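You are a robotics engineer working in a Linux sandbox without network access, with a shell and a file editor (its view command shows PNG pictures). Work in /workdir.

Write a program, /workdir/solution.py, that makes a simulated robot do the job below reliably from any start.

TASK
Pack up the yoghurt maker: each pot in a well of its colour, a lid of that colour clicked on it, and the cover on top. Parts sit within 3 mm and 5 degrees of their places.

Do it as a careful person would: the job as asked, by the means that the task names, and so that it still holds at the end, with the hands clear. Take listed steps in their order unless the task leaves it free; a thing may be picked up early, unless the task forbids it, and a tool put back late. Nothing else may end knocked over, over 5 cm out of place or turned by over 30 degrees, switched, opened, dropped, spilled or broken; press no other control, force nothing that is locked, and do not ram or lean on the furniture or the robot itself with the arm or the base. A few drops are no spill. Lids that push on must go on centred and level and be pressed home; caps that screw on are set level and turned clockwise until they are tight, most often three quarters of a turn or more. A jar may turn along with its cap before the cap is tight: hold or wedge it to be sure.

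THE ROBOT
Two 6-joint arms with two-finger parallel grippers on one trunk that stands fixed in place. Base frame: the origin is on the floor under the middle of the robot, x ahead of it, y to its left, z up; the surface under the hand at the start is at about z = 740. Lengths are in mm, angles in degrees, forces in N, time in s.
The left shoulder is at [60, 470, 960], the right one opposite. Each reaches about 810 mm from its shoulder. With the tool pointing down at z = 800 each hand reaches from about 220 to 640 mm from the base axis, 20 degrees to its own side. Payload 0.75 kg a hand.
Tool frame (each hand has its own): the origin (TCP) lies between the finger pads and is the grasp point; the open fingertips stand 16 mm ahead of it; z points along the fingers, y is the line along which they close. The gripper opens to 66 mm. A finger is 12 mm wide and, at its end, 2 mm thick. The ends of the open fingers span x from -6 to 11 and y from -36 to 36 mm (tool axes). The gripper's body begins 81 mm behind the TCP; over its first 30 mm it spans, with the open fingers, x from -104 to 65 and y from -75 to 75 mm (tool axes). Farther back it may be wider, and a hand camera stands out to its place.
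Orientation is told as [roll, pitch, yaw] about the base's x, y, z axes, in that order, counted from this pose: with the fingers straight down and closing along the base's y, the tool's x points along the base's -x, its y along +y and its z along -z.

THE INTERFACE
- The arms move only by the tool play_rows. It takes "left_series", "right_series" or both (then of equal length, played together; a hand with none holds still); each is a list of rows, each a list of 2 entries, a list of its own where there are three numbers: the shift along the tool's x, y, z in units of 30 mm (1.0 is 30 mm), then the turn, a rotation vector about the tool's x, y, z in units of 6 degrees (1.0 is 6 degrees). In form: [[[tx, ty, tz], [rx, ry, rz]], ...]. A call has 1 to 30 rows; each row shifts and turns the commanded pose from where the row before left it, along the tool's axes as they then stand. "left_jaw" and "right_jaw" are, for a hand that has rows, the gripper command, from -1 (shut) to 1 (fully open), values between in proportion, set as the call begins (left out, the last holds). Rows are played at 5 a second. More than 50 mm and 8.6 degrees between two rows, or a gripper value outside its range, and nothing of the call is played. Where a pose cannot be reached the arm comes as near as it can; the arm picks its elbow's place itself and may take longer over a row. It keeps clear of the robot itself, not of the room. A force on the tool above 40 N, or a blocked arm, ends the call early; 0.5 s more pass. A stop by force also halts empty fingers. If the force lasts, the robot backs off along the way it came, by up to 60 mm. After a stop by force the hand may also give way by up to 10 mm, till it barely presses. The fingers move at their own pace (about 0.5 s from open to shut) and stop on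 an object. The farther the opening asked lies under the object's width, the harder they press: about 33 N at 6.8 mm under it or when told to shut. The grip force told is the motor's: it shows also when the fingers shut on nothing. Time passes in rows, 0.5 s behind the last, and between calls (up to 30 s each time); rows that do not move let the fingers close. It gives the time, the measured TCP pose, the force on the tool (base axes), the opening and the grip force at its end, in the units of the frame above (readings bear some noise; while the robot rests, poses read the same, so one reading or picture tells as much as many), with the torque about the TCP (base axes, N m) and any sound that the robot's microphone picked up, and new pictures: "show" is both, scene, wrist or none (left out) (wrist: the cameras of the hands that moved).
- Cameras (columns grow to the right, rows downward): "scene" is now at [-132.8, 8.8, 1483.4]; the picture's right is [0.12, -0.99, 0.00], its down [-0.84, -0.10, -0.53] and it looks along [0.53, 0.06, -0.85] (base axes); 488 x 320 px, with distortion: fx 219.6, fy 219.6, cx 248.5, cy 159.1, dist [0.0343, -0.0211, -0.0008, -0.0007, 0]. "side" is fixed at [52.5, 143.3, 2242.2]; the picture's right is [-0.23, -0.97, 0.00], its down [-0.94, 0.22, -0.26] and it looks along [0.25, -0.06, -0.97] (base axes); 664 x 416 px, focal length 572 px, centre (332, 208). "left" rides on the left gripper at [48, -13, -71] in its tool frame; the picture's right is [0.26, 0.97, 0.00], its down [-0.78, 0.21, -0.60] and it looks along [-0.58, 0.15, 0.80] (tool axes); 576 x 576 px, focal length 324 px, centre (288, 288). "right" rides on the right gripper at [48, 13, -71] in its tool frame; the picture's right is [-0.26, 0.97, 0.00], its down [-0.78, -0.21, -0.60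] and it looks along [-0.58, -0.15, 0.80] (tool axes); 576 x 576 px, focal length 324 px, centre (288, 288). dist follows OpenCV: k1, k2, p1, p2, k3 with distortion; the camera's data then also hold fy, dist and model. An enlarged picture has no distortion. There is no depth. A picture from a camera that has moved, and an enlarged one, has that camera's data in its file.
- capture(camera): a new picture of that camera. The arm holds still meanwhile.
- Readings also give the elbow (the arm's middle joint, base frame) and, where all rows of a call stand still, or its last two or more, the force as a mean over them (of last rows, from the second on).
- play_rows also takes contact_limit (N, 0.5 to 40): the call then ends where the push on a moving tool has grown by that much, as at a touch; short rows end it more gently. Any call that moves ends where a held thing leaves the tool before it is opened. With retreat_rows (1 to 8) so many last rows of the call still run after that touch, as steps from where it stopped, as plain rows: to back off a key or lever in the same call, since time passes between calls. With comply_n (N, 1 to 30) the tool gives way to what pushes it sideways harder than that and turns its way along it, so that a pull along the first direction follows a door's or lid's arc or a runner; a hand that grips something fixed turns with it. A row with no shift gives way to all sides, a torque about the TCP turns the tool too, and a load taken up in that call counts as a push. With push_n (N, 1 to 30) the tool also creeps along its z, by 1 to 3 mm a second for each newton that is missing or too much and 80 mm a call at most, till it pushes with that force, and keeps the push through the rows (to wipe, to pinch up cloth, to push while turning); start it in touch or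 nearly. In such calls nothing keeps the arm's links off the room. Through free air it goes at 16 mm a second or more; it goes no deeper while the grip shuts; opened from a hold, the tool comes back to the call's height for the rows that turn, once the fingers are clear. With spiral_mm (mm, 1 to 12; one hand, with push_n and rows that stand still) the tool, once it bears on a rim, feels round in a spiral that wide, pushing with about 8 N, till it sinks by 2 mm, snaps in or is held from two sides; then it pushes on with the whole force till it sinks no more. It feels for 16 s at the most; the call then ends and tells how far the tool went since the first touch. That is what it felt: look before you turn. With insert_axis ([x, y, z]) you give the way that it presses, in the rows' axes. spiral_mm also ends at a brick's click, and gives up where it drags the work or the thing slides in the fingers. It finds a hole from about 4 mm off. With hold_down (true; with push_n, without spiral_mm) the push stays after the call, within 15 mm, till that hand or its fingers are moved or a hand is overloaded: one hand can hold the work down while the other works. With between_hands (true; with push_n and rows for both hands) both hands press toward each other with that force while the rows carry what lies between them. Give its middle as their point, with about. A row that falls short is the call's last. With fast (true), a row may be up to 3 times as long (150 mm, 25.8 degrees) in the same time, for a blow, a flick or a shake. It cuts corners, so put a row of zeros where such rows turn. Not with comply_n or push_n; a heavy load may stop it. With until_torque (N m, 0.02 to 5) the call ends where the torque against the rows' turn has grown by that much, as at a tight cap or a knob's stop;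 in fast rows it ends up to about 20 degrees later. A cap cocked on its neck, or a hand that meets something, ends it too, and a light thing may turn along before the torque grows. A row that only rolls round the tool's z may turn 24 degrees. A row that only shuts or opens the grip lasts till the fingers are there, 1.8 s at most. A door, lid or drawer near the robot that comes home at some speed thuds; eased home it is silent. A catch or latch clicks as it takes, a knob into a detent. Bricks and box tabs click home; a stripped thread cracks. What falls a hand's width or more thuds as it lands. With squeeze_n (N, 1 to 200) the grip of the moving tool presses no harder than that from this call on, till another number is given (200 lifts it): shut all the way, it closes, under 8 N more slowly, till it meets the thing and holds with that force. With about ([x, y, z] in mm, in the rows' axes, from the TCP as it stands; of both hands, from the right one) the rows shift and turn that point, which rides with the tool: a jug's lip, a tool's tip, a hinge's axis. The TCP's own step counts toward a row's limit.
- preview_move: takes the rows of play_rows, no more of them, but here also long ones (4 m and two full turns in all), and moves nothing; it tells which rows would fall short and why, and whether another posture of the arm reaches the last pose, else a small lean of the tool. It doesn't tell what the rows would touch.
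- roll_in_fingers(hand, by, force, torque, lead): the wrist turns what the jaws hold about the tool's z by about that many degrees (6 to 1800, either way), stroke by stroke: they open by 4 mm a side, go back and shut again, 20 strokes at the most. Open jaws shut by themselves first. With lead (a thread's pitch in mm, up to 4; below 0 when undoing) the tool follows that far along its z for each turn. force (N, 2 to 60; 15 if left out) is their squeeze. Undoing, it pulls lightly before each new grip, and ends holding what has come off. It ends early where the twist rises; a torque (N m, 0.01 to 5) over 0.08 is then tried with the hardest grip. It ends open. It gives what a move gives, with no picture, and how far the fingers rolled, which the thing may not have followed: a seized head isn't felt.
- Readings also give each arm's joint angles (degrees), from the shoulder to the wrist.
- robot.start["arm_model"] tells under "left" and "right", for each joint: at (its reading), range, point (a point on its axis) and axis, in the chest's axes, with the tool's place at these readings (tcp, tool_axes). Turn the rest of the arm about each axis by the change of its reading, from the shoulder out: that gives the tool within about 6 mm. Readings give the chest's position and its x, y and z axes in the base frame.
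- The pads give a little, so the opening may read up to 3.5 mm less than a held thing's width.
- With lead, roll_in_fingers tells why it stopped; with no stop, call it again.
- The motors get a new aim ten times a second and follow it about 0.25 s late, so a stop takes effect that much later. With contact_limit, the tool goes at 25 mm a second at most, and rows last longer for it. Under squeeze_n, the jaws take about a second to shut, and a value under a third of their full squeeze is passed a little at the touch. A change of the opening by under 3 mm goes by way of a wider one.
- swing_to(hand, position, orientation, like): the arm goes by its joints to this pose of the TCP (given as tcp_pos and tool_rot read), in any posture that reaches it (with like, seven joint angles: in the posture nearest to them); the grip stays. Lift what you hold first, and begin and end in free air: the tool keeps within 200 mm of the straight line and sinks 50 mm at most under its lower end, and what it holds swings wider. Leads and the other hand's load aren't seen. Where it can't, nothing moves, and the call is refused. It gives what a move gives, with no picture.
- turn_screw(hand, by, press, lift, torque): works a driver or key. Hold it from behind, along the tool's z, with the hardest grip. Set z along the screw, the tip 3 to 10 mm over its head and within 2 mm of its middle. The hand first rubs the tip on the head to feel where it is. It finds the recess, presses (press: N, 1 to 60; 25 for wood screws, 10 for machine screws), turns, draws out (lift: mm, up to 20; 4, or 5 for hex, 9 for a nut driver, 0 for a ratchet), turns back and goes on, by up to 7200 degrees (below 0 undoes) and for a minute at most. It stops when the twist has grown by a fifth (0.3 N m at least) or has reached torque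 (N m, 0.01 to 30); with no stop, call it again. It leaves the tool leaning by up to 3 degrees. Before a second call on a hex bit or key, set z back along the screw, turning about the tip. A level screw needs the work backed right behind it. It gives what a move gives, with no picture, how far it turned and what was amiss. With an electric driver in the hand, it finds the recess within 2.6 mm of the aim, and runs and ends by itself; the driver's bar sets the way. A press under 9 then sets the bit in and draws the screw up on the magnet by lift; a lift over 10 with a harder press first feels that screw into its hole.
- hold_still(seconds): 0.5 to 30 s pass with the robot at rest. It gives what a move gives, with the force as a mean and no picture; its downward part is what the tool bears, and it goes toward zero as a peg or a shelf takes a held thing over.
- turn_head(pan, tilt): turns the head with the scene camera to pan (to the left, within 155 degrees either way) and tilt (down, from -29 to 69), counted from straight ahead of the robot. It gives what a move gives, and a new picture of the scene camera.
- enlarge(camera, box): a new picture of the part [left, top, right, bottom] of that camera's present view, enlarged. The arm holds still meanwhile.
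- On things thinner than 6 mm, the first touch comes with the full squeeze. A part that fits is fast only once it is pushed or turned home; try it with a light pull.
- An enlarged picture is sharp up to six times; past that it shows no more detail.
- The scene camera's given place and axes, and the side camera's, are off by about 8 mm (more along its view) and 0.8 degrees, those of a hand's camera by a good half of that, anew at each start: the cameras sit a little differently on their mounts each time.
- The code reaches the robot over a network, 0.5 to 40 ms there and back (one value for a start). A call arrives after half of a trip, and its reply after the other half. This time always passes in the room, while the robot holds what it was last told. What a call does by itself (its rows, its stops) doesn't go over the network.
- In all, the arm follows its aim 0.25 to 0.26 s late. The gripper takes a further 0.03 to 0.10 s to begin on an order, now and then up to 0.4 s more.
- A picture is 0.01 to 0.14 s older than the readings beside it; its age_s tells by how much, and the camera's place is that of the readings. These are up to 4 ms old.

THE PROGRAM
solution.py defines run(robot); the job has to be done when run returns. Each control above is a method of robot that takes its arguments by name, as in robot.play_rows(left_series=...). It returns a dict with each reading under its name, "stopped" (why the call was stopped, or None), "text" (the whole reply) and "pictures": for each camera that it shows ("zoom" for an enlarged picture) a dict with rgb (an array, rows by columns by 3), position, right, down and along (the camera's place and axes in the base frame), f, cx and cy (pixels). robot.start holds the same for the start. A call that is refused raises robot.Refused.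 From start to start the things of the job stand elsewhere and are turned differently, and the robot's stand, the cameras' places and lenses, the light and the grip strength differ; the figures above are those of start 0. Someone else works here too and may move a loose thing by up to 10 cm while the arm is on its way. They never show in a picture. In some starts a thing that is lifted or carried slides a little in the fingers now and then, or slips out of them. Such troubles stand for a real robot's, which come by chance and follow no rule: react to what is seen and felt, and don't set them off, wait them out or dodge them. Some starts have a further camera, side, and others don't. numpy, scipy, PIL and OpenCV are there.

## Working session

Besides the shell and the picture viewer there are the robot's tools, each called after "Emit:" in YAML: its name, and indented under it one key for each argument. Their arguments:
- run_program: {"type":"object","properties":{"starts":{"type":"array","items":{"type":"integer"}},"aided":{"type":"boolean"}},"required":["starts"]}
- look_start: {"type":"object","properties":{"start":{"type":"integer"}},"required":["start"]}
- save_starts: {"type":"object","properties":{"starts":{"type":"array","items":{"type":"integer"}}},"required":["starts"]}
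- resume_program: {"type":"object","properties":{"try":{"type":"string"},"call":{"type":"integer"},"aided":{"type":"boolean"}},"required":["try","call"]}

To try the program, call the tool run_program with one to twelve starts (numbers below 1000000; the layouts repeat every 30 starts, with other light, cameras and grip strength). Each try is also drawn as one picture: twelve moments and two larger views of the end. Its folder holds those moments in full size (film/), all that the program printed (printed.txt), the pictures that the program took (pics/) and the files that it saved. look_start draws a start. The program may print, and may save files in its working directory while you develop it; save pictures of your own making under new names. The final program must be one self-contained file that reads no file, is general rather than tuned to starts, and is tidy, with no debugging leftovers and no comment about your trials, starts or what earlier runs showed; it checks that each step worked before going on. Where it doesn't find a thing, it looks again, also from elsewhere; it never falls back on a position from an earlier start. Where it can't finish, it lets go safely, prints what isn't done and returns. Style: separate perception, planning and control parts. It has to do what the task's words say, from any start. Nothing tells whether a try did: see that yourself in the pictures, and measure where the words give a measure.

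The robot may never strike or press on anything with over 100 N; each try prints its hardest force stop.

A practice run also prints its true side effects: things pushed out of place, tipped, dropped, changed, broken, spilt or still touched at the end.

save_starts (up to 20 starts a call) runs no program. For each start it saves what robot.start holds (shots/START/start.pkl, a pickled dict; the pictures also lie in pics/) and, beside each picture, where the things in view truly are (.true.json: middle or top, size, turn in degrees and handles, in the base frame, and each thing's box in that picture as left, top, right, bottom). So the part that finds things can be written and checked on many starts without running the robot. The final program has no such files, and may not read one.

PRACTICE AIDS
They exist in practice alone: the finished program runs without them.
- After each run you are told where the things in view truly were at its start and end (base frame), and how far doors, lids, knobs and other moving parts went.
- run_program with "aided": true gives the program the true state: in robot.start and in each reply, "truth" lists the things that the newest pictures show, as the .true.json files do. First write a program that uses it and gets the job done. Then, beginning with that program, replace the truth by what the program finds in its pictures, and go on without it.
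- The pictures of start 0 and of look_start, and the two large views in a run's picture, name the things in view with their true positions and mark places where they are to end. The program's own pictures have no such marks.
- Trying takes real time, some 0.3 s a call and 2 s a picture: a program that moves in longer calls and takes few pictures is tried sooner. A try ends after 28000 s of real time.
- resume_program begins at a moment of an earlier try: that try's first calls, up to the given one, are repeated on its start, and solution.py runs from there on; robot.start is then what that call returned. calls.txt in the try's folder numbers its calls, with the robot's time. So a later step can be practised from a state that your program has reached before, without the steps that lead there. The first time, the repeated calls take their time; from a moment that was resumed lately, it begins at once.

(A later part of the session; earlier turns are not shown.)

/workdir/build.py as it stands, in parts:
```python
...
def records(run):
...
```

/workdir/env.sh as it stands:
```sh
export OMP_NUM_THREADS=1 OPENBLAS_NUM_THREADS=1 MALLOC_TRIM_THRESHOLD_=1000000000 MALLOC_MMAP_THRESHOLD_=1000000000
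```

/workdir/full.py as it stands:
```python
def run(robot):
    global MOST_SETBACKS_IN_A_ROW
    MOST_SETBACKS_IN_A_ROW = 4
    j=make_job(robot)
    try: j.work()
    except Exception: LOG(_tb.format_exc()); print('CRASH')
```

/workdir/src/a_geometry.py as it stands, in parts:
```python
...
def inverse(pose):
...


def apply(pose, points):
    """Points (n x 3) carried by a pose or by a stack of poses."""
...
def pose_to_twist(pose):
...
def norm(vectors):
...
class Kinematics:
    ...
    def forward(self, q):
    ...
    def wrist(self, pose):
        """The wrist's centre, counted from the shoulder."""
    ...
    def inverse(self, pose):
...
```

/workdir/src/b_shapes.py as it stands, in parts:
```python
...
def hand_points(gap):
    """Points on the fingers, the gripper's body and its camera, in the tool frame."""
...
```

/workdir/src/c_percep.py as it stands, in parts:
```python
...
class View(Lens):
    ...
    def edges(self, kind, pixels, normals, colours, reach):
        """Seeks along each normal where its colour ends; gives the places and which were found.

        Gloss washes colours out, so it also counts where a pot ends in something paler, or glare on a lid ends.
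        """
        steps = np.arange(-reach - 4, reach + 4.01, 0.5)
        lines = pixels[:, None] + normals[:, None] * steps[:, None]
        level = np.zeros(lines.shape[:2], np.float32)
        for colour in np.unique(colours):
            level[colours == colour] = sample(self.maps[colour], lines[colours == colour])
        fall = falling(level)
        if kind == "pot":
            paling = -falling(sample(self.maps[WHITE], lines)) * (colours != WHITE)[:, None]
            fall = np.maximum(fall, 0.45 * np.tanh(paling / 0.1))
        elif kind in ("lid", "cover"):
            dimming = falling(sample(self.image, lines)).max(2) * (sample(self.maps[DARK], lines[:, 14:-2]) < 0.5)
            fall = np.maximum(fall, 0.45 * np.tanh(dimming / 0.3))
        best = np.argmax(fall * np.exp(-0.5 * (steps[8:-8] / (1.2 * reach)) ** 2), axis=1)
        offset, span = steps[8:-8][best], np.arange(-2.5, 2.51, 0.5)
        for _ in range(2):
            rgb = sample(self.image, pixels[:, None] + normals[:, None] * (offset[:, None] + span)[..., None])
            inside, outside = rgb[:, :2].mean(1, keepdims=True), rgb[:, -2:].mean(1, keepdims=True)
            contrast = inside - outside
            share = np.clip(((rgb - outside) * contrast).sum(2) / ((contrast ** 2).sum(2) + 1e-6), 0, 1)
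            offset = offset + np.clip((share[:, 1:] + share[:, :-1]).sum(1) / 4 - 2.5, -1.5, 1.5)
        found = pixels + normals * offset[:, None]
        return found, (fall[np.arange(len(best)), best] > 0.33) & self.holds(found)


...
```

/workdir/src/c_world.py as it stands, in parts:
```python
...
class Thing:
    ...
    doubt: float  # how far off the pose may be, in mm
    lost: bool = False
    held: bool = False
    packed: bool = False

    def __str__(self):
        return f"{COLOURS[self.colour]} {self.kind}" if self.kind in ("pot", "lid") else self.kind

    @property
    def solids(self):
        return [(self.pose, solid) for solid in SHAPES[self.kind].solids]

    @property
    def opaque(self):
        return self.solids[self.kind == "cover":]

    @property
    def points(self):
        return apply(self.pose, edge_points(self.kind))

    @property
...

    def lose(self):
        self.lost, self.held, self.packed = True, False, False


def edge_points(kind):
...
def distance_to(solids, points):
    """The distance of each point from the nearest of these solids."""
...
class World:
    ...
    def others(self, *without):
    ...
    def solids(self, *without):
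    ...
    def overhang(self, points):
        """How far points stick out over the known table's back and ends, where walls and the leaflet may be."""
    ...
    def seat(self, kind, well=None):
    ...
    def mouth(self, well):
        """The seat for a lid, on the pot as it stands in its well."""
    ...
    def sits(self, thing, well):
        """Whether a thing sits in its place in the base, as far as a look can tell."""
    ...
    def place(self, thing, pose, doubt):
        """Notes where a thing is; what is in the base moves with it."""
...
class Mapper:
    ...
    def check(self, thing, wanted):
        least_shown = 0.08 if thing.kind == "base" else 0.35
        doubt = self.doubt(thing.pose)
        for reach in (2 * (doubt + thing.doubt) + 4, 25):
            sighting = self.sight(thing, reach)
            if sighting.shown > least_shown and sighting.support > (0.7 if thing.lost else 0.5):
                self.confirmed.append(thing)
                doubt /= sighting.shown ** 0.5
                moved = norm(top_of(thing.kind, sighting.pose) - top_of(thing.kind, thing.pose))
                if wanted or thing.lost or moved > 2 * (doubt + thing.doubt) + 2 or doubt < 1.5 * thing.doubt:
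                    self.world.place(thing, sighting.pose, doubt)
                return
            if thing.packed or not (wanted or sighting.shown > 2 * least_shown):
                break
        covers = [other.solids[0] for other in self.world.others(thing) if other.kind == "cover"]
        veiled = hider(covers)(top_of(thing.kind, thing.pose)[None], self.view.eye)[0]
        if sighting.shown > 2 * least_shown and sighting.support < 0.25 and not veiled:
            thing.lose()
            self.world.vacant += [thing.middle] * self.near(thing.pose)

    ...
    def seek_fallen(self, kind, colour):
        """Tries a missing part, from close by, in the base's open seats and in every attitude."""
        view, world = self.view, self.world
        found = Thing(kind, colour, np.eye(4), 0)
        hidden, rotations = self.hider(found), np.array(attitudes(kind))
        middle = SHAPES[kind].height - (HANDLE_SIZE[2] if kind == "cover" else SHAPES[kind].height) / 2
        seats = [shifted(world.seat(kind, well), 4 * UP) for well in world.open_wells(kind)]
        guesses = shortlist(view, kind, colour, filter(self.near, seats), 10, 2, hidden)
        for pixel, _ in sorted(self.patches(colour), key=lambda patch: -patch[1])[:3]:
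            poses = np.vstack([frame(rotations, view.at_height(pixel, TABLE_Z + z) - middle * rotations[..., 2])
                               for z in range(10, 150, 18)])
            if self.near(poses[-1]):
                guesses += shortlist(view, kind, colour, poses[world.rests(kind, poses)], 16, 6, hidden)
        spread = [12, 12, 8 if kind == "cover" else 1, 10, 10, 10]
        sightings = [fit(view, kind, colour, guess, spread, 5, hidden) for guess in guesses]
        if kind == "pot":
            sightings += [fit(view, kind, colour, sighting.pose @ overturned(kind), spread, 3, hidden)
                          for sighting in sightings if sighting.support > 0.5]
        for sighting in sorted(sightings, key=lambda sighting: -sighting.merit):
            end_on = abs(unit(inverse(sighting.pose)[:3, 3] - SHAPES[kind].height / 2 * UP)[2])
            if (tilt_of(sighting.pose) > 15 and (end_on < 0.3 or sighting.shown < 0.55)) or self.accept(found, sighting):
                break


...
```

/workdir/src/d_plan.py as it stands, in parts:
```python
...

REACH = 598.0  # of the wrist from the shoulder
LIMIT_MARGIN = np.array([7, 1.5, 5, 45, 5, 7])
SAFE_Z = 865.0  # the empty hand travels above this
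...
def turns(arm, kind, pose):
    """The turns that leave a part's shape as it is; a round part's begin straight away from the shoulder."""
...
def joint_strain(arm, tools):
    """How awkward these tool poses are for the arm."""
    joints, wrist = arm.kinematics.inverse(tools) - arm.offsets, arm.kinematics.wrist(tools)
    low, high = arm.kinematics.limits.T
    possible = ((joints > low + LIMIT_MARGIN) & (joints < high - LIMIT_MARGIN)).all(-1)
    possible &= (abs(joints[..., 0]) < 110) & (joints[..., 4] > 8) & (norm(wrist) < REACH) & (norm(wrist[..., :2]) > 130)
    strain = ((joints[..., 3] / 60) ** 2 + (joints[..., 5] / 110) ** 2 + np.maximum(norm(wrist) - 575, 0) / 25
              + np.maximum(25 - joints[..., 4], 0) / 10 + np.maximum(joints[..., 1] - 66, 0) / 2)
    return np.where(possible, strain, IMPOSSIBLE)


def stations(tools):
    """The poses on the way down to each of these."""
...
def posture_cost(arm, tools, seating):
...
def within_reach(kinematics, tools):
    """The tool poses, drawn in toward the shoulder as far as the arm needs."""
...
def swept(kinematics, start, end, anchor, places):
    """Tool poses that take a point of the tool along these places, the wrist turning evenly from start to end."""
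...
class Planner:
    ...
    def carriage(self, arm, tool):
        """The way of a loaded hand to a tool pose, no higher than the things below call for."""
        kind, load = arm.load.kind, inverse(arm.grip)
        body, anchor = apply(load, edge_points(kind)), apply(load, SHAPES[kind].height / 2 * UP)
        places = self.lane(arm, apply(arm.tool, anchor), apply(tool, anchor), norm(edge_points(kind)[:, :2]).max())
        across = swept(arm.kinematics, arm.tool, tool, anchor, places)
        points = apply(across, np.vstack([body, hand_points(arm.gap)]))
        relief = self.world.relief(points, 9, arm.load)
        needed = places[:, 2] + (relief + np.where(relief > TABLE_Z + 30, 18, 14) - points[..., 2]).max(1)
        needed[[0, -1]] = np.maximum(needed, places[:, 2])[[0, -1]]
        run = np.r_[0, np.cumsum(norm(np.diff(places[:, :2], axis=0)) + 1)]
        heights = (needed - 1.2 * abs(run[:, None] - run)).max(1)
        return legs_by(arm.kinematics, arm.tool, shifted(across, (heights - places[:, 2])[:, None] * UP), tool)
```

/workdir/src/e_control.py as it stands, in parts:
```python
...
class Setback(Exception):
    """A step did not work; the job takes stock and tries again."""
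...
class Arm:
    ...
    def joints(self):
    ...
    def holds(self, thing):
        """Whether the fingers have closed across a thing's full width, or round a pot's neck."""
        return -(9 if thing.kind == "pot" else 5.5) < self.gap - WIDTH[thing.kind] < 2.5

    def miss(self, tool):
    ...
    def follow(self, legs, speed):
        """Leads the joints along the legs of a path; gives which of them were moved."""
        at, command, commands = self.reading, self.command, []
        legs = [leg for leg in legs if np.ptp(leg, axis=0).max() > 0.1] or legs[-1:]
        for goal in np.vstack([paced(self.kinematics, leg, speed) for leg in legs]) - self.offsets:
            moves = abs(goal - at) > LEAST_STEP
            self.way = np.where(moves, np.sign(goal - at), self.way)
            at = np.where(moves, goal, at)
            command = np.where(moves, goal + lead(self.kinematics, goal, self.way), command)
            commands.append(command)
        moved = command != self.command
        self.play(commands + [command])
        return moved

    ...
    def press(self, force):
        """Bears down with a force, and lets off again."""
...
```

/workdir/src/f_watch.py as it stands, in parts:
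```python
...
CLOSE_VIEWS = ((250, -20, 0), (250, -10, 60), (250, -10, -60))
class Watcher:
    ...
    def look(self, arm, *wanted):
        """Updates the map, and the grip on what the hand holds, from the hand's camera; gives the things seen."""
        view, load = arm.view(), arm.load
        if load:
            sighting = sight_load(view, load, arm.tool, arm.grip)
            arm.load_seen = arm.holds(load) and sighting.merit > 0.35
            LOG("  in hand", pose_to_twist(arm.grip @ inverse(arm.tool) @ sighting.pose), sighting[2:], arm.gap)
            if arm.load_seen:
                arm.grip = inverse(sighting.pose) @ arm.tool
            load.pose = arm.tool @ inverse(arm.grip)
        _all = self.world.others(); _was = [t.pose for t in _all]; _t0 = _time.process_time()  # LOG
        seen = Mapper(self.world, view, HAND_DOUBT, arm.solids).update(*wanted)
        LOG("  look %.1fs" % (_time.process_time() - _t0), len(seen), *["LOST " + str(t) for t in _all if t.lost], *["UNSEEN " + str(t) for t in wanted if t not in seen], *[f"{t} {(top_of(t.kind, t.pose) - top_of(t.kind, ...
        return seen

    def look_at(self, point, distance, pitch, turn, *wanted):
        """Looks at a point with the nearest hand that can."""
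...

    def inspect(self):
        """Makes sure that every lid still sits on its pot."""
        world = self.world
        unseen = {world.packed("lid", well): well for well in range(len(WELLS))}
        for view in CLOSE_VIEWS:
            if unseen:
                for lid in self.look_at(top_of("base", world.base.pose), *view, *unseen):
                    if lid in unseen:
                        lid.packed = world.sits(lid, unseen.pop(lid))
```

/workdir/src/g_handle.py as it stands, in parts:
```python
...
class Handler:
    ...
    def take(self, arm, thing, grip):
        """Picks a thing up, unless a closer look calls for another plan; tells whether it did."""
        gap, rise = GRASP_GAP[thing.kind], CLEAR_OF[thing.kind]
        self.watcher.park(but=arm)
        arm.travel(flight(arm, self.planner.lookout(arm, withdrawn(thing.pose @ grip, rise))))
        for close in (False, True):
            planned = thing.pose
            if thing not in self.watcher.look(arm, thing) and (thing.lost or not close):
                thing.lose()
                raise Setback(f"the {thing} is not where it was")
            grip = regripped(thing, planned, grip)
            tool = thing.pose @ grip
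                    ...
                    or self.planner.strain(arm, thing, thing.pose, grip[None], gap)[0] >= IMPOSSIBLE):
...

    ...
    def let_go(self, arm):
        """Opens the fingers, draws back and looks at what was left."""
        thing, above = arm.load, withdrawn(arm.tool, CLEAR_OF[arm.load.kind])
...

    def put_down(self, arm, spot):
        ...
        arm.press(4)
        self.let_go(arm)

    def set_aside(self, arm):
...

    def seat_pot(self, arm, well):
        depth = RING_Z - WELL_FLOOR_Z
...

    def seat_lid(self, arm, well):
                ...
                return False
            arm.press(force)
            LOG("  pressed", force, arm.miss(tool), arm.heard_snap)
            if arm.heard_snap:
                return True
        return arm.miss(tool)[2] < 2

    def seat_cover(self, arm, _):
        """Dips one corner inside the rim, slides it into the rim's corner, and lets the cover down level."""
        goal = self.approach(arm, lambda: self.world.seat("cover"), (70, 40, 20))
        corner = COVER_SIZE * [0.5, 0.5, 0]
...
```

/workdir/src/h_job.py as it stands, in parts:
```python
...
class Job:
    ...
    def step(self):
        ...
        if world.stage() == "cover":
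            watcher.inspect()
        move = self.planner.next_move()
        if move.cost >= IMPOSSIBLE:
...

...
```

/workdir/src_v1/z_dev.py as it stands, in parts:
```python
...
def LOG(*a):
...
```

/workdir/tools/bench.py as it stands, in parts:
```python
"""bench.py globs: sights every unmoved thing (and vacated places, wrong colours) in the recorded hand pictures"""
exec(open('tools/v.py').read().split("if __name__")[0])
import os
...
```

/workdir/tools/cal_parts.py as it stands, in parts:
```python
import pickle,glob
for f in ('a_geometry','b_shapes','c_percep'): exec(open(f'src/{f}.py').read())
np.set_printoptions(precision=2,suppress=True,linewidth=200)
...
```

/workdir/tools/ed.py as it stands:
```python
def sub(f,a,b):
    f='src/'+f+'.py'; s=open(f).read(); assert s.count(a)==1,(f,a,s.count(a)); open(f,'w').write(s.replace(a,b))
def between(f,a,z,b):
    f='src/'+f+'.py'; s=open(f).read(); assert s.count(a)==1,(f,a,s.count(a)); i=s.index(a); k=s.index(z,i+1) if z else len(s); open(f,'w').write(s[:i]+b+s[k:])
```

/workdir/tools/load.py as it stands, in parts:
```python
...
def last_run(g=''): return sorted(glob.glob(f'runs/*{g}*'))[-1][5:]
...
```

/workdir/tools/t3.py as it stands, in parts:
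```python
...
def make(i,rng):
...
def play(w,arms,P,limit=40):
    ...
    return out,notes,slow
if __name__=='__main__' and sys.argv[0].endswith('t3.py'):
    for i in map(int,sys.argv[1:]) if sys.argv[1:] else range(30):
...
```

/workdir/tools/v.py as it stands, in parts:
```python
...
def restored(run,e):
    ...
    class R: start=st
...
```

View /workdir/views/a.png

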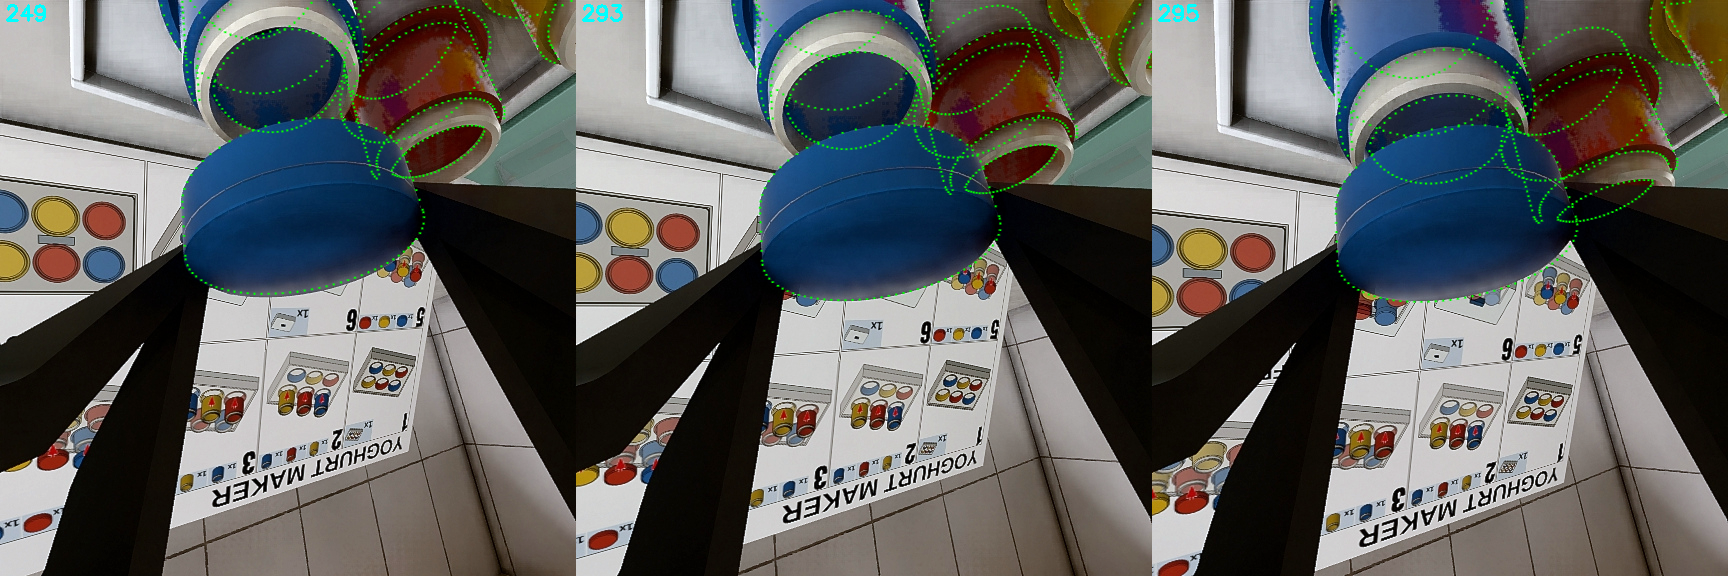

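```bash
cd /workdir && . ./env.sh && cat > /tmp/t.py <<'EOF'
exec(open('tools/v.py').read())
run=last_run('021_start5'); R={e['n']:e for e in records(run)}
j=restored(run,R[327]); w=j.world; P=j.planner; a=j.arms[1]; t=a.load; print(a.grip, pose_to_twist(a.grip))
goal=w.mouth(4); tu=turns(a,'lid',goal); tools=goal@tu@a.grip; pc=posture_cost(a,tools,False)
pts=apply(stations(tools),hand_points(63)); room=distance_to(w.solids(t),pts).min((1,2))
print(np.c_[pc,room,w.overhang(pts[:,0]).max(1)][pc<999].T)
exec(open('tools/t3.py').read().split("if __name__")[0])
old=audit
def audit(w,a,legs,what,notes,skip=None):
    n=len(notes); st=a.tool; r=old(w,a,legs,what,notes,skip)
    if any('HIT' in x for x in notes[n:]):
        print(notes[n:],a.side,st[:3,3])
        for l in legs:
            tools=a.kinematics.forward(l); pts=np.vstack([hand_points(a.gap),apply(inverse(a.grip),edge_points(a.load.kind))]); d=distance_to(w.solids(a.load),apply(tools,pts))
            k=d.min(1).argmin(); print(k,len(l),d.min().round(),pts[d[k].argmin()],tools[k,:3,3],tools[[0,-1],:3,3].ravel(),[str(t) for t in w.others(a.load) if distance_to(t.solids,apply(tools[k],pts)).min()<3])
    return r
for i in (7,25,29): play(*make(i,np.random.default_rng(i)))
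EOF
python /tmp/t.py
```

```text
[[-0.91 -0.    0.42 -0.27]
 [ 0.    1.    0.    0.  ]
 [-0.42 -0.   -0.91 19.11]
 [ 0.    0.    0.    1.  ]] [  0.   154.99   0.    -0.27   0.    19.11]
[]
['carrypot:HIT2'] right [ 556.87 -109.21  807.24]
0 10 20.0 [ 30.  75. -81.] [ 556.87 -109.21  807.24] [ 556.87 -109.21  807.24  556.87 -109.21  821.74] []
22 50 2.0 [55.45  8.9  31.45] [595.02 -45.26 845.85] [ 556.87 -109.21  821.74  506.27   77.28  891.64] ['base']
9 10 16.0 [ 54.55 -11.73  32.2 ] [506.27  77.28 881.24] [506.27  77.28 891.64 506.27  77.28 881.24] []
['carrypot:HIT-2'] left [ 438.61 -107.87  807.99]
0 10 14.0 [ 65.   0. -81.] [ 438.61 -107.87  807.99] [ 438.61 -107.87  807.99  438.61 -107.87  821.99] []
20 64 -2.0 [54.26  3.42 35.23] [510.93  -7.42 870.89] [ 438.61 -107.87  821.99  449.75  148.79  881.49] ['red pot']
0 10 16.0 [ 49.82 -16.52  38.35] [449.75 148.79 881.49] [449.75 148.79 881.49 449.75 148.79 881.49] []
['carrypot:HIT-19'] right [ 433.31 -293.25  807.24]
7 10 76.0 [15.97  7.1  64.58] [ 433.31 -293.25  818.51] [ 433.31 -293.25  807.24  433.31 -293.25  821.74] []
46 82 -20.0 [33.31 26.78 50.03] [ 589.46 -115.9   829.48] [ 433.31 -293.25  821.74  506.18   77.34  889.09] ['blue pot']
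9 10 16.0 [ 52.28 -16.53  34.11] [506.18  77.34 881.24] [506.18  77.34 889.09 506.18  77.34 881.24] []
```

```bash
cd /workdir && . ./env.sh && python - <<'EOF'
import sys; sys.path[:0]=['tools']
from ed import *
sub('d_plan','REACH = 598.0','REACH = 601.0')
sub('d_plan','np.array([7, 1.5, 5, 45, 5, 7])','np.array([7, -0.6, 5, 45, 5, 7])')
sub('d_plan','''(joints[..., 4] > 8) & (norm(wrist) < REACH) & (norm(wrist[..., :2]) > 130)
    strain = ((joints[..., 3] / 60) ** 2 + (joints[..., 5] / 110) ** 2 + np.maximum(norm(wrist) - 575, 0) / 25
              + np.maximum(25 - joints[..., 4], 0) / 10 + np.maximum(joints[..., 1] - 66, 0) / 2)''','''(joints[..., 4] > 5) & (norm(wrist) < REACH) & (norm(wrist[..., :2]) > 130)
    strain = ((joints[..., 3] / 60) ** 2 + (joints[..., 5] / 110) ** 2 + np.exp((norm(wrist) - 594) / 6)
              + np.maximum(25 - joints[..., 4], 0) / 10 + np.maximum(joints[..., 1] - 66, 0) / 2)''')
sub('d_plan','''        across = swept(arm.kinematics, arm.tool, tool, anchor, places)
        points''','''        across = within_reach(arm.kinematics, swept(arm.kinematics, arm.tool, tool, anchor, places))
        places = apply(across, anchor)
        points''')
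sub('e_control','''        moved = command != self.command
        self.play(commands + [command])''','''        moved = command != self.command
        lead_in = np.linspace(self.command, commands[0], 1 + int(abs(commands[0] - self.command).max() / 3), endpoint=False)
        self.play([*lead_in[1:], *commands, command])''')
sub('e_control','-(9 if thing.kind == "pot" else 5.5)','-(9 if thing.kind == "pot" else 3.8)')
sub('c_percep','''        if kind == "pot":
            paling''','''        if kind in ("pot", "lid"):
            paling''')
sub('c_percep','''        elif kind in ("lid", "cover"):
''','''        if kind in ("lid", "cover"):
''')
sub('c_percep','so it also counts where a pot ends in something paler, or glare on a lid ends.','so it also counts where something paler begins, or where glare ends.')
sub('f_watch','sighting.merit > 0.35','sighting.merit > 0.28')
EOF
python /tmp/t.py | tail -n +6;  ./B | grep lid; cat tools/ih.py tools/ih3.py
```

```text
 [   5.08]
 [-159.92]]
lid true 0 36 [0.08 0.71 0.83 0.97] <.5: 1 z [-3.3  -1.49 -0.4   0.71  2.5 ]
lid true 1 77 [0.   0.   0.78 0.95] <.5: 5 z [-3.3  -1.84 -1.52 -0.28  3.77]
lid true 2 82 [0.   0.49 0.84 0.95] <.5: 3 z [-7.72 -7.48 -6.72  1.09  1.52]
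lid empty None 38 [0. 0. 0. 0.] >.5: 0
lid wrong None 66 [0.   0.   0.06 0.14] >.5: 0
"""ih.py globs: collects in-hand pictures into /tmp/ih.pkl"""
exec(open('tools/v.py').read().split("if __name__")[0])
out=[]
for g in sys.argv[1:]:
  for d in sorted(glob.glob(f'runs/*{g}*')):
    run=d[5:]; k=0
    for e in records(run):
        if e['call']=='play_rows' and e['pictures'] and 'state' in e:
            s=state(e); c=list(e['pictures'])[0]; a=s['arms'][c=='right']
            if a['load'] is not None:
                k+=1
                if k>45: break
                j=restored(run,e); arm=j.arms[c=='right']; arm._read(e)
                out.append(dict(run=run,n=e['n'],e={'pictures':e['pictures']},cam=arm.tool@arm.mount,tool=arm.tool,grip=arm.grip,kind=arm.load.kind,colour=arm.load.colour,gap=arm.gap))
pickle.dump(out,open('/tmp/ih.pkl','wb')); print(len(out))
"""consistency of consecutive in-hand fits"""
exec(open('tools/load.py').read())
D=pickle.load(open('/tmp/ih.pkl','rb'))
for kind in sys.argv[1:]:
    sup=[];dif=[];last=None;t0=time.time()
    for d in D:
        if d['kind']!=kind: continue
        v=View(pic_of(d['e']),d['cam']); t=Thing(d['kind'],d['colour'],None,0)
        pair=last and last[0]['run']==d['run'] and d['n']-last[0]['n']==2
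        s=sight_load(v,t,d['tool'],last[0]['grip'] if pair else d['grip']); sup.append(s.support)
        if s.pose is None: last=None; print('none',d['run'],d['n']); continue
        h=inverse(d['tool'])@s.pose
        if pair:
            dif.append(norm(h[:3,3]-last[1][:3,3]))
            if dif[-1]>1.2: print(d['run'],d['n'],dif[-1])
        last=(d,h)
    print(kind,'support',np.percentile(sup,[0,2,5,10,25,50]),'foot diff',np.percentile(dif,[50,75,90,100]),'%.2fs'%((time.time()-t0)/len(sup)))
```

```bash
cd /workdir && . ./env.sh && python - <<'EOF'
import sys; sys.path[:0]=['tools']
from ed import *
sub('c_world','''        for reach in (2 * (doubt + thing.doubt) + 4, 25):''','''        for reach in [0] if thing.packed else [2 * (doubt + thing.doubt) + 4, 25]:''')
sub('c_world','''                if wanted or thing.lost or moved > 2 * (doubt + thing.doubt) + 2 or doubt < 1.5 * thing.doubt:
                    self.world.place(thing, sighting.pose, doubt)
                return
            if thing.packed or not (wanted or sighting.shown > 2 * least_shown):''','''                better = wanted or thing.lost or moved > 2 * (doubt + thing.doubt) + 2 or doubt < 1.5 * thing.doubt
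                if better and not thing.clicked:
                    self.world.place(thing, sighting.pose, doubt)
                return
            if not (wanted or sighting.shown > 2 * least_shown):''')
sub('c_world','''    def lose(self):''','''    @property
    def clicked(self):
        return self.packed and self.kind == "lid"

    def lose(self):''')
between('f_watch','    def inspect(self):',None,'''    def inspect(self, *things):
        """Looks at things in the base, from several sides if need be; tells whether it saw them all."""
        unseen = set(things)
        for view in CLOSE_VIEWS:
            if not all(thing.lost for thing in unseen):
                unseen -= set(self.look_at(np.mean([thing.middle for thing in unseen], axis=0), *view, *unseen))
        return not unseen

''')
sub('h_job','''            watcher.inspect()
''','''            watcher.inspect(*(thing for thing in world.things if thing.clicked))
''')
sub('g_handle','''        """Opens the fingers, draws back and looks at what was left."""''','''        """Opens the fingers, draws back and looks; tells whether it saw what was left."""''')
sub('g_handle','''        self.watcher.look(arm, thing)

''','''        return thing in self.watcher.look(arm, thing)

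''')
between('g_handle','''        self.let_go(arm)
        thing.packed =''','''    def seat_pot''','''        seen = self.let_go(arm) or thing.clicked or self.watcher.inspect(thing)
        LOG("  left", pose_to_twist(inverse(self.world.seat(thing.kind, well)) @ thing.pose), seen and self.world.sits(thing, well))
        if not (seen and self.world.sits(thing, well)):
            thing.lose()
            raise Setback(f"the {thing} does not sit in its place")

''')
sub('g_handle','''            arm.press(force)
            LOG("  pressed", force, arm.miss(tool), arm.heard_snap)
            if arm.heard_snap:
                return True
        return arm.miss(tool)[2] < 2''','''            try:
                arm.press(force)
            except Setback:
                if not arm.heard_snap:
                    raise
            LOG("  pressed", force, arm.miss(tool), arm.heard_snap)
            if arm.heard_snap:
                return True
        return arm.miss(tool)[2] < 0.5''')
EOF
python build.py full.py; python tools/v.py 021_start3 145 137 135
```

```text
Traceback (most recent call last):
  File "/workdir/tools/v.py", line 15, in <module>
    j,arm,v=scene(run,R,n); im=show(v)
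            ~~~~~^^^^^^^^^
  File "/workdir/tools/v.py", line 8, in scene
    j=restored(run,R[n+after] if n+after in R else R[n]); e=R[n]; c=list(e['pictures'])[0]
                                                                    ~~~~~~~~~~~~~~~~~~~^^^
IndexError: list index out of range
```

View /workdir/views/a.png

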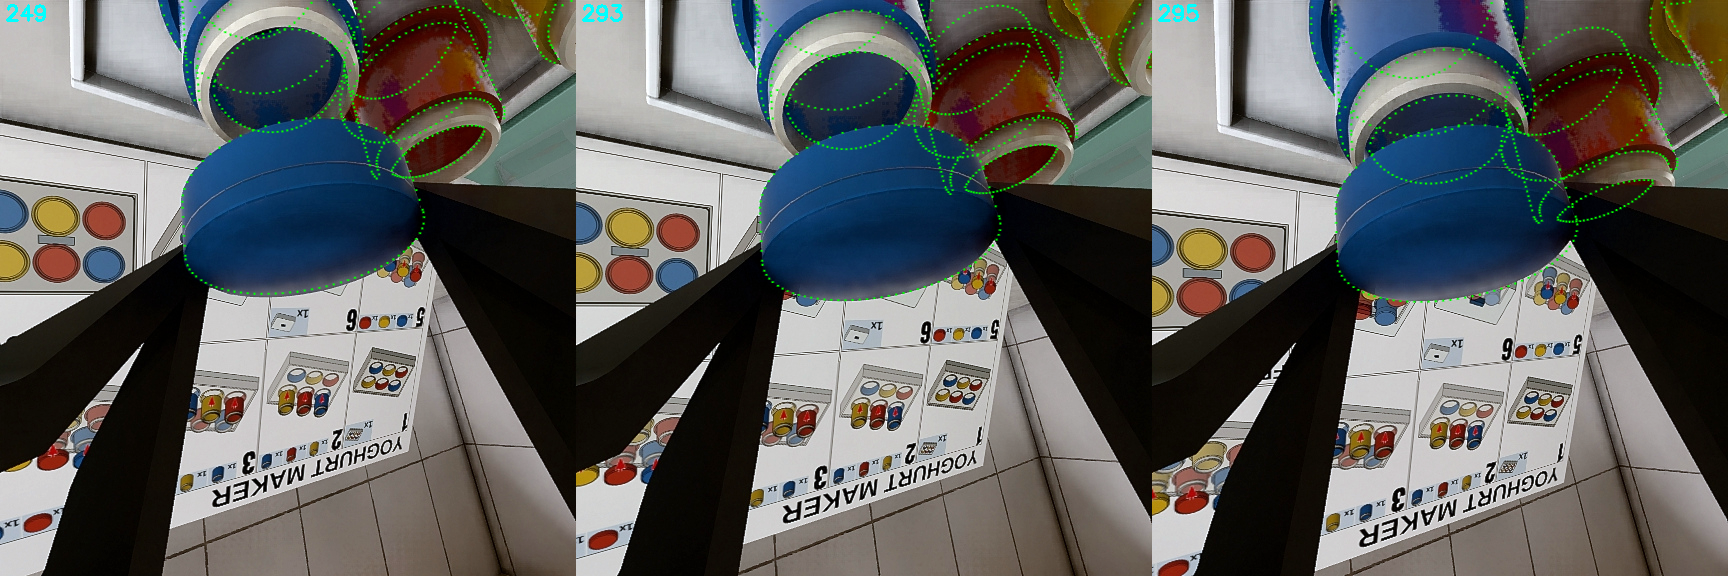

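Emit:
run_program:
  starts: [1,3,7,8,9,11]

```text
start 1: the program ran to its end; ended at 787 s after 446 calls; force stops 0; side effects: none; picture: runs/022_start1/film.png
truly, at the start (base frame, mm): yoghurt maker base middle [469.0, 330.0, 767.0], turned -90.0 degrees; yoghurt pot middle [538.0, -20.0, 782.0], turned 39.0 degrees; yoghurt pot middle [330.0, 280.0, 774.0], turned 82.0 degrees; yoghurt pot middle [449.0, 132.0, 782.0], turned -90.0 degrees; yoghurt pot middle [633.0, 189.0, 774.0], turned 161.0 degrees; yoghurt pot middle [606.0, 101.0, 780.0], turned 146.0 degrees; yoghurt pot middle [600.0, -122.0, 778.0], turned 40.0 degrees; clear cover middle [497.0, 620.0, 790.0], turned -90.0 degrees; pot lid middle [434.0, 881.0, 748.0], turned 114.0 degrees; pot lid middle [626.0, 322.0, 748.0], turned 14.0 degrees; pot lid middle [316.0, 619.0, 756.0], turned -63.0 degrees; pot lid middle [415.0, 41.0, 756.0], turned 177.0 degrees; pot lid middle [348.0, -167.0, 748.0], turned 159.0 degrees; pot lid middle [323.0, 533.0, 756.0], turned -90.0 degrees; parts board middle [449.0, 40.0, 744.0], turned -90.0 degrees; yoghurt maker leaflet middle [786.0, 323.0, 873.0], turned -92.0 degrees
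truly, at the end (base frame, mm): yoghurt maker base middle [469.0, 330.0, 767.0], turned -90.0 degrees; yoghurt pot middle [508.0, 329.0, 796.0], turned 36.0 degrees; yoghurt pot middle [507.0, 260.0, 796.0], turned 71.0 degrees; yoghurt pot middle [508.0, 400.0, 796.0], turned -98.0 degrees; yoghurt pot middle [430.0, 260.0, 796.0], turned -175.0 degrees; yoghurt pot middle [430.0, 399.0, 796.0], turned -138.0 degrees; yoghurt pot middle [429.0, 330.0, 796.0], turned 96.0 degrees; clear cover middle [470.0, 329.0, 828.0], turned 90.0 degrees; pot lid middle [508.0, 329.0, 830.0], turned 98.0 degrees; pot lid middle [429.0, 330.0, 830.0], turned -24.0 degrees; pot lid middle [430.0, 260.0, 830.0], turned -133.0 degrees; pot lid middle [508.0, 400.0, 830.0], turned -162.0 degrees; pot lid middle [430.0, 399.0, 830.0], turned 158.0 degrees; pot lid middle [507.0, 260.0, 830.0], turned -160.0 degrees
Setback: the cover does not sit in its place.

start 3: the program ran to its end; ended at 846 s after 468 calls; force stops 0; side effects: none; picture: runs/022_start3/film.png
truly, at the start (base frame, mm): yoghurt maker base middle [473.0, 229.0, 767.0], turned -88.0 degrees; yoghurt pot middle [724.0, -116.0, 774.0], turned 141.0 degrees; yoghurt pot middle [603.0, -214.0, 779.0], turned 136.0 degrees; yoghurt pot middle [321.0, -227.0, 774.0], turned 71.0 degrees; yoghurt pot middle [462.0, -105.0, 782.0], turned 166.0 degrees; yoghurt pot middle [622.0, -29.0, 774.0], turned -65.0 degrees; yoghurt pot middle [447.0, -226.0, 778.0], turned 15.0 degrees; clear cover middle [504.0, 565.0, 790.0], turned 83.0 degrees; pot lid middle [309.0, 441.0, 756.0], turned 88.0 degrees; pot lid middle [323.0, 72.0, 755.0], turned 175.0 degrees; pot lid middle [355.0, 538.0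, 756.0], turned 174.0 degrees; pot lid middle [376.0, -9.0, 756.0], turned 93.0 degrees; pot lid middle [364.0, -107.0, 756.0], turned 23.0 degrees; pot lid middle [313.0, 179.0, 748.0], turned 151.0 degrees; parts board middle [449.0, -60.0, 744.0], turned -90.0 degrees; yoghurt maker leaflet middle [779.0, 230.0, 873.0], turned -90.0 degrees
truly, at the end (base frame, mm): yoghurt maker base middle [473.0, 229.0, 767.0], turned -88.0 degrees; yoghurt pot middle [432.0, 298.0, 796.0], turned -132.0 degrees; yoghurt pot middle [515.0, 161.0, 796.0], turned -137.0 degrees; yoghurt pot middle [509.0, 302.0, 796.0], turned -137.0 degrees; yoghurt pot middle [436.0, 159.0, 796.0], turned 152.0 degrees; yoghurt pot middle [511.0, 232.0, 796.0], turned -54.0 degrees; yoghurt pot middle [434.0, 228.0, 796.0], turned 178.0 degrees; clear cover middle [472.0, 230.0, 828.0], turned -88.0 degrees; pot lid middle [511.0, 232.0, 830.0], turned 58.0 degrees; pot lid middle [434.0, 228.0, 830.0], turned 149.0 degrees; pot lid middle [509.0, 302.0, 830.0], turned 131.0 degrees; pot lid middle [436.0, 159.0, 830.0], turned 100.0 degrees; pot lid middle [432.0, 298.0, 830.0], turned 51.0 degrees; pot lid middle [515.0, 161.0, 830.0], turned 134.0 degrees; parts board middle [449.0, 520.0, 744.0], turned -90.0 degrees

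start 7: the program ran to its end; ended at 824 s after 452 calls; force stops 0; side effects: none; picture: runs/022_start7/film.png
truly, at the start (base frame, mm): yoghurt maker base middle [469.0, 80.0, 767.0], turned -90.0 degrees; yoghurt pot middle [495.0, -494.0, 774.0], turned -55.0 degrees; yoghurt pot middle [721.0, -306.0, 774.0], turned -87.0 degrees; yoghurt pot middle [324.0, 60.0, 774.0], turned 91.0 degrees; yoghurt pot middle [560.0, -110.0, 782.0], turned 169.0 degrees; yoghurt pot middle [606.0, -464.0, 774.0], turned 114.0 degrees; yoghurt pot middle [521.0, -206.0, 782.0], turned -96.0 degrees; clear cover middle [525.0, 447.0, 789.0], turned -14.0 degrees; pot lid middle [335.0, 343.0, 756.0], turned -87.0 degrees; pot lid middle [312.0, -126.0, 756.0], turned 106.0 degrees; pot lid middle [317.0, 536.0, 752.0], turned -12.0 degrees; pot lid middle [351.0, -210.0, 756.0], turned -90.0 degrees; pot lid middle [399.0, -299.0, 756.0], turned 160.0 degrees; pot lid middle [310.0, 223.0, 753.0], turned 170.0 degrees; parts board middle [449.0, -210.0, 744.0], turned -90.0 degrees; parts board middle [449.0, 370.0, 744.0], turned -90.0 degrees
truly, at the end (base frame, mm): yoghurt maker base middle [469.0, 80.0, 767.0], turned -90.0 degrees; yoghurt pot middle [430.0, 151.0, 796.0], turned -80.0 degrees; yoghurt pot middle [431.0, 79.0, 796.0], turned -40.0 degrees; yoghurt pot middle [430.0, 9.0, 796.0], turned 80.0 degrees; yoghurt pot middle [508.0, 151.0, 796.0], turned -179.0 degrees; yoghurt pot middle [509.0, 80.0, 796.0], turned -126.0 degrees; yoghurt pot middle [508.0, 11.0, 796.0], turned -77.0 degrees; clear cover middle [468.0, 80.0, 828.0], turned -90.0 degrees; pot lid middle [509.0, 80.0, 830.0], turned -144.0 degrees; pot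 lid middle [508.0, 11.0, 830.0], turned 129.0 degrees; pot lid middle [508.0, 151.0, 830.0], turned -61.0 degrees; pot lid middle [430.0, 9.0, 830.0], turned -50.0 degrees; pot lid middle [430.0, 151.0, 830.0], turned 136.0 degrees; pot lid middle [431.0, 79.0, 830.0], turned -172.0 degrees
Setback: the right hand is held up.

start 8: the program ran to its end; ended at 818 s after 458 calls; force stops 0; side effects: none; picture: runs/022_start8/film.png
truly, at the start (base frame, mm): yoghurt maker base middle [519.0, 230.0, 767.0], turned -90.0 degrees; yoghurt pot middle [520.0, 25.0, 782.0], turned 64.0 degrees; yoghurt pot middle [375.0, -266.0, 774.0], turned -17.0 degrees; yoghurt pot middle [531.0, -262.0, 774.0], turned 142.0 degrees; yoghurt pot middle [607.0, -79.0, 782.0], turned 92.0 degrees; yoghurt pot middle [643.0, 27.0, 782.0], turned -84.0 degrees; yoghurt pot middle [380.0, 94.0, 780.0], turned 161.0 degrees; clear cover middle [620.0, 573.0, 788.0], turned -89.0 degrees; pot lid middle [536.0, 815.0, 748.0], turned 118.0 degrees; pot lid middle [361.0, 235.0, 748.0], turned -109.0 degrees; pot lid middle [366.0, 599.0, 756.0], turned 9.0 degrees; pot lid middle [517.0, -80.0, 756.0], turned 133.0 degrees; pot lid middle [371.0, -142.0, 756.0], turned 37.0 degrees; pot lid middle [388.0, 439.0, 756.0], turned -46.0 degrees; parts board middle [499.0, -60.0, 744.0], turned -90.0 degrees
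truly, at the end (base frame, mm): yoghurt maker base middle [519.0, 230.0, 767.0], turned -90.0 degrees; yoghurt pot middle [557.0, 230.0, 796.0], turned 76.0 degrees; yoghurt pot middle [481.0, 230.0, 796.0], turned 1.0 degrees; yoghurt pot middle [479.0, 160.0, 796.0], turned -153.0 degrees; yoghurt pot middle [558.0, 300.0, 796.0], turned 115.0 degrees; yoghurt pot middle [481.0, 300.0, 796.0], turned -34.0 degrees; yoghurt pot middle [558.0, 161.0, 796.0], turned 137.0 degrees; clear cover middle [518.0, 230.0, 828.0], turned -90.0 degrees; pot lid middle [557.0, 230.0, 830.0], turned 86.0 degrees; pot lid middle [558.0, 161.0, 830.0], turned -114.0 degrees; pot lid middle [558.0, 300.0, 830.0], turned -43.0 degrees; pot lid middle [479.0, 160.0, 830.0], turned 161.0 degrees; pot lid middle [481.0, 300.0, 830.0], turned 48.0 degrees; pot lid middle [481.0, 230.0, 830.0], turned -82.0 degrees
Setback: the red pot is not where it was.

start 9: the program ran to its end; ended at 766 s after 436 calls; force stops 0; side effects: none; picture: runs/022_start9/film.png
truly, at the start (base frame, mm): yoghurt maker base middle [442.0, 194.0, 767.0], turned -178.0 degrees; yoghurt pot middle [634.0, 54.0, 774.0], turned 7.0 degrees; yoghurt pot middle [631.0, 167.0, 774.0], turned -41.0 degrees; yoghurt pot middle [558.0, -165.0, 782.0], turned 88.0 degrees; yoghurt pot middle [668.0, -353.0, 774.0], turned -90.0 degrees; yoghurt pot middle [715.0, -123.0, 774.0], turned 78.0 degrees; yoghurt pot middle [411.0, -321.0, 774.0], turned 6.0 degrees; clear cover middle [496.0, 503.0, 790.0], turned 94.0 degrees; pot lid middle [320.0, 488.0, 756.0], turned 83.0 degrees; pot lid middle [442.0, -190.0, 756.0], turned -104.0 degrees; pot lid middle [307.0, 593.0, 754.0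], turned -105.0 degrees; pot lid middle [538.0, -23.0, 756.0], turned -54.0 degrees; pot lid middle [348.0, -152.0, 756.0], turned 79.0 degrees; pot lid middle [362.0, 351.0, 756.0], turned -123.0 degrees; parts board middle [449.0, -110.0, 744.0], turned -90.0 degrees
truly, at the end (base frame, mm): yoghurt maker base middle [442.0, 194.0, 767.0], turned -178.0 degrees; yoghurt pot middle [510.0, 236.0, 796.0], turned 95.0 degrees; yoghurt pot middle [441.0, 233.0, 796.0], turned -44.0 degrees; yoghurt pot middle [513.0, 158.0, 796.0], turned 127.0 degrees; yoghurt pot middle [371.0, 232.0, 796.0], turned 18.0 degrees; yoghurt pot middle [444.0, 155.0, 796.0], turned 35.0 degrees; yoghurt pot middle [374.0, 154.0, 796.0], turned 146.0 degrees; clear cover middle [443.0, 194.0, 828.0], turned 2.0 degrees; pot lid middle [510.0, 236.0, 830.0], turned 50.0 degrees; pot lid middle [374.0, 154.0, 830.0], turned 12.0 degrees; pot lid middle [513.0, 158.0, 830.0], turned -37.0 degrees; pot lid middle [371.0, 232.0, 830.0], turned -6.0 degrees; pot lid middle [444.0, 155.0, 830.0], turned 124.0 degrees; pot lid middle [441.0, 233.0, 830.0], turned -144.0 degrees; parts board middle [450.0, 467.0, 744.0], turned -87.0 degrees

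start 11: the program ran to its end; ended at 682 s after 385 calls; force stops 0; side effects: none; picture: runs/022_start11/film.png
truly, at the start (base frame, mm): yoghurt maker base middle [457.0, 228.0, 767.0], turned -89.0 degrees; yoghurt pot middle [398.0, -280.0, 774.0], turned 120.0 degrees; yoghurt pot middle [658.0, -93.0, 774.0], turned -103.0 degrees; yoghurt pot middle [620.0, 114.0, 774.0], turned -139.0 degrees; yoghurt pot middle [380.0, 49.0, 782.0], turned 96.0 degrees; yoghurt pot middle [302.0, 160.0, 774.0], turned -6.0 degrees; yoghurt pot middle [525.0, 49.0, 782.0], turned 177.0 degrees; clear cover middle [516.0, 606.0, 789.0], turned 91.0 degrees; pot lid middle [370.0, 806.0, 748.0], turned -25.0 degrees; pot lid middle [416.0, -31.0, 756.0], turned -161.0 degrees; pot lid middle [431.0, 404.0, 756.0], turned 87.0 degrees; pot lid middle [501.0, -39.0, 756.0], turned -19.0 degrees; pot lid middle [331.0, -161.0, 756.0], turned 176.0 degrees; pot lid middle [352.0, 418.0, 756.0], turned -88.0 degrees; parts board middle [449.0, -60.0, 744.0], turned -90.0 degrees; parts board middle [453.0, 514.0, 744.0], turned -88.0 degrees
truly, at the end (base frame, mm): yoghurt maker base middle [457.0, 228.0, 767.0], turned -89.0 degrees; yoghurt pot middle [418.0, 298.0, 796.0], turned 162.0 degrees; yoghurt pot middle [418.0, 228.0, 796.0], turned -81.0 degrees; yoghurt pot middle [495.0, 298.0, 796.0], turned -148.0 degrees; yoghurt pot middle [419.0, 158.0, 796.0], turned 118.0 degrees; yoghurt pot middle [497.0, 229.0, 796.0], turned -12.0 degrees; yoghurt pot middle [497.0, 159.0, 796.0], turned -176.0 degrees; clear cover middle [458.0, 228.0, 828.0], turned -89.0 degrees; pot lid middle [497.0, 229.0, 830.0], turned -62.0 degrees; pot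 lid middle [418.0, 228.0, 830.0], turned -140.0 degrees; pot lid middle [419.0, 158.0, 830.0], turned 116.0 degrees; pot lid middle [495.0, 298.0, 830.0], turned -11.0 degrees; pot lid middle [418.0, 298.0, 830.0], turned -173.0 degrees; pot lid middle [497.0, 159.0, 830.0], turned -113.0 degrees; parts board middle [453.0, 514.0, 744.0], turned -88.0 degrees
```

```bash
cd /workdir && ./S
```

```text
== 022_start1
 39 12 things
 47 survey [] 1
186 MOVE left red pot None ([460. 130. 748.] 0.00) 7.96 45.00
193 gap 53.10 [ 1.02 -2.34 1.61] [593.12 99.06 747.58] 18.92
313 MOVE left yellow lid 4 False 3.86 7.00
324 in hand [-0.01 3.58 0. -0.36 0.19 -0.91] (0.80 0.94) 55.80
354 MOVE left red lid 5 False 1.93 7.00
377 look 0.4s 6 UNSEEN blue lid blue lid [ 0. -0.7 -0.2] red lid [ 0.1 -0.7 -0.2] yellow lid [ 0. -0.7 -0.2] yellow lid [ 0.1 -0.7 -0.2] red lid [ 0.1 -0.7 -0.2]
379 MOVE left cover None False 0.94 -0.00
407 left [ 0.95 -5.7 -0.36 8.93 1.59 -2.92] False
407 SETBACK the cover does not sit in its place
411 look 0.4s 1 cover [-0.5 1.2 0.8] tilt 12
413 look 0.6s 5 UNSEEN blue lid UNSEEN red lid blue lid [0. 0. 0.] yellow lid [0. 0. 0.] yellow lid [0. 0. 0.] red lid [0. 0. 0.]
415 look 0.5s 3 blue lid [0. 0. 0.] red lid [0. 0. 0.]
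415 MOVE left cover None False 1.30 -0.00
425 in hand [ 0.04 2.32 0.18 -4.32 0.66 1.99] (0.75 0.68) 13.70
427 in hand [-0.02 2.29 0.05 -3.12 -0.07 0.84] (0.72 0.79) 13.70
446 END []
== 022_start11
 41 MOVE left yellow pot 0 False 1.31 15.00
 51 gap 53.00 [-1.69 1.43 -4.16] [520. 44.17 748.73] 0.02
330 MOVE left red lid 5 False 5.46 30.00
355 look 0.4s 6 UNSEEN blue lid red lid [ 0.6 -0.5 0.4] yellow lid [ 0.7 -0.5 0.5] red lid [ 0.6 -0.6 0.4] yellow lid [ 0.6 -0.6 0.4] blue lid [ 0.7 -0.6 0.5]
357 MOVE left cover None False 0.86 -0.00
384 left [ 3.64 -0.41 0.38 0.75 5.53 0.49] True
385 END []
== 022_start3
 40 MOVE right yellow pot None ([480. 30. 748.] 0.00) 7.55 25.00
 49 in hand [ 0.07 9.14 -0.01 -5.67 0.06 -8.51] (0.90 0.93) 52.50
176 MOVE left blue pot 2 False 1.05 15.00
188 in hand [-0.01 0.03 -0. 3.02 0.26 0.1 ] (0.72 0.98) 53.30
336 MOVE left blue lid 3 False 1.41 7.00
346 in hand [ 0.33 -0.47 -0.03 3.03 0.42 0.42] (0.80 0.87) 55.80
406 MOVE left red lid 5 False 2.90 20.00
432 look 0.7s 6 UNSEEN blue lid red lid [1.1 0. 0.6] yellow lid [ 1. -0. 0.5] blue lid [1. 0. 0.5] red lid [ 1.1 -0. 0.5] yellow lid [1.1 0. 0.5]
434 MOVE left cover None False 0.76 -0.00
467 left [ 2.59 -2.1 -0.13 3.28 5.1 -2.28] True
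468 END []
== 022_start7
 58 MOVE right red pot 1 False 6.27 40.00
 68 in hand [-0.1 -0.43 0. -0.36 0.35 0.31] (0.74 0.43) 50.10
 70 in hand [-0.12 -0.11 0. -0.01 -0.06 -0. ] (0.74 0.39) 50.10
 72 SETBACK the right hand is held up
 75 in hand [ 0.65 -8.13 -0.02 20.92 0.05 -17.77] (0.94 0.94) 46.50
 75 look 0.3s 2
 87 look 0.8s 5 red pot [-1.6 1.7 -1.1]
 87 MOVE left red pot 1 False 0.74 7.00
261 MOVE left red lid 1 False 2.46 7.00
278 enter [ 2.12 -0.6 7.3 ]
287 MOVE right blue lid 3 False 2.50 15.00
302 enter [0.99 1.73 7.19]
390 MOVE left red lid 5 False 1.90 7.00
406 enter [ 1.11 -1.09 7.36]
417 look 0.6s 5 UNSEEN blue lid UNSEEN blue lid red lid [ 0.6 -0.6 0.2] red lid [ 0.7 -0.5 0.2] yellow lid [ 0.8 -0.5 0.2] yellow lid [ 0.7 -0.6 0.2]
419 MOVE left cover None False 0.48 7.00
446 cover [-0.19 0.17 -0.12 -0.51 -1.94 -0.88]
451 left [ 4.41 -0.7 0.04 1.18 5.9 -2.04] True
452 END []
== 022_start8
 39 MOVE left yellow pot 0 False 0.76 7.00
 47 gap 53.20 [ 0.84 -0.73 -0.04] [379.85 84.86 747.12] 15.96
 62 look 0.6s 4 red pot [-26.2 6.9 4.2] yellow pot [ 0.6 -0. -0.8]
 62 MOVE left red pot 1 False 1.63 20.00
 67 look 0.3s 1 LOST red pot UNSEEN red pot
 67 SETBACK the red pot is not where it was
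 72 look 1.5s 5 red pot [-81.7 10.7 -0.5]
 72 MOVE left red pot 1 False 0.60 7.00
264 MOVE left yellow lid 0 False 1.94 7.00
280 enter [ 1.86 -1.09 7.03]
284 pressed 14 [ 0.65 -0.62 2.53] False
399 MOVE left red lid 5 False 5.28 30.00
423 look 0.4s 6 UNSEEN blue lid red lid [ 1.4 -0.9 0.2] yellow lid [ 1.4 -0.7 0.2] yellow lid [ 1.3 -0.9 0.2] blue lid [ 1.3 -0.7 0.2] red lid [ 1.5 -0.7 0.2]
425 MOVE left cover None False 1.56 7.00
429 look 0.5s 6 UNSEEN blue lid red lid [-0.1 -0.2 0.3] yellow lid [-0.1 -0.3 0.3] yellow lid [-0.1 -0.2 0.3] blue lid [-0.1 -0.3 0.4] red lid [-0.2 -0.3 0.3]
458 END []
== 022_start9
279 MOVE left red lid 5 False 1.59 -0.00
290 in hand [ 0.06 3.39 0. -0.75 0.49 -1.33] (0.83 0.71) 55.90
351 MOVE right yellow lid 0 False 6.94 35.00
369 enter [1.23 1.56 9.77]
436 END []
```

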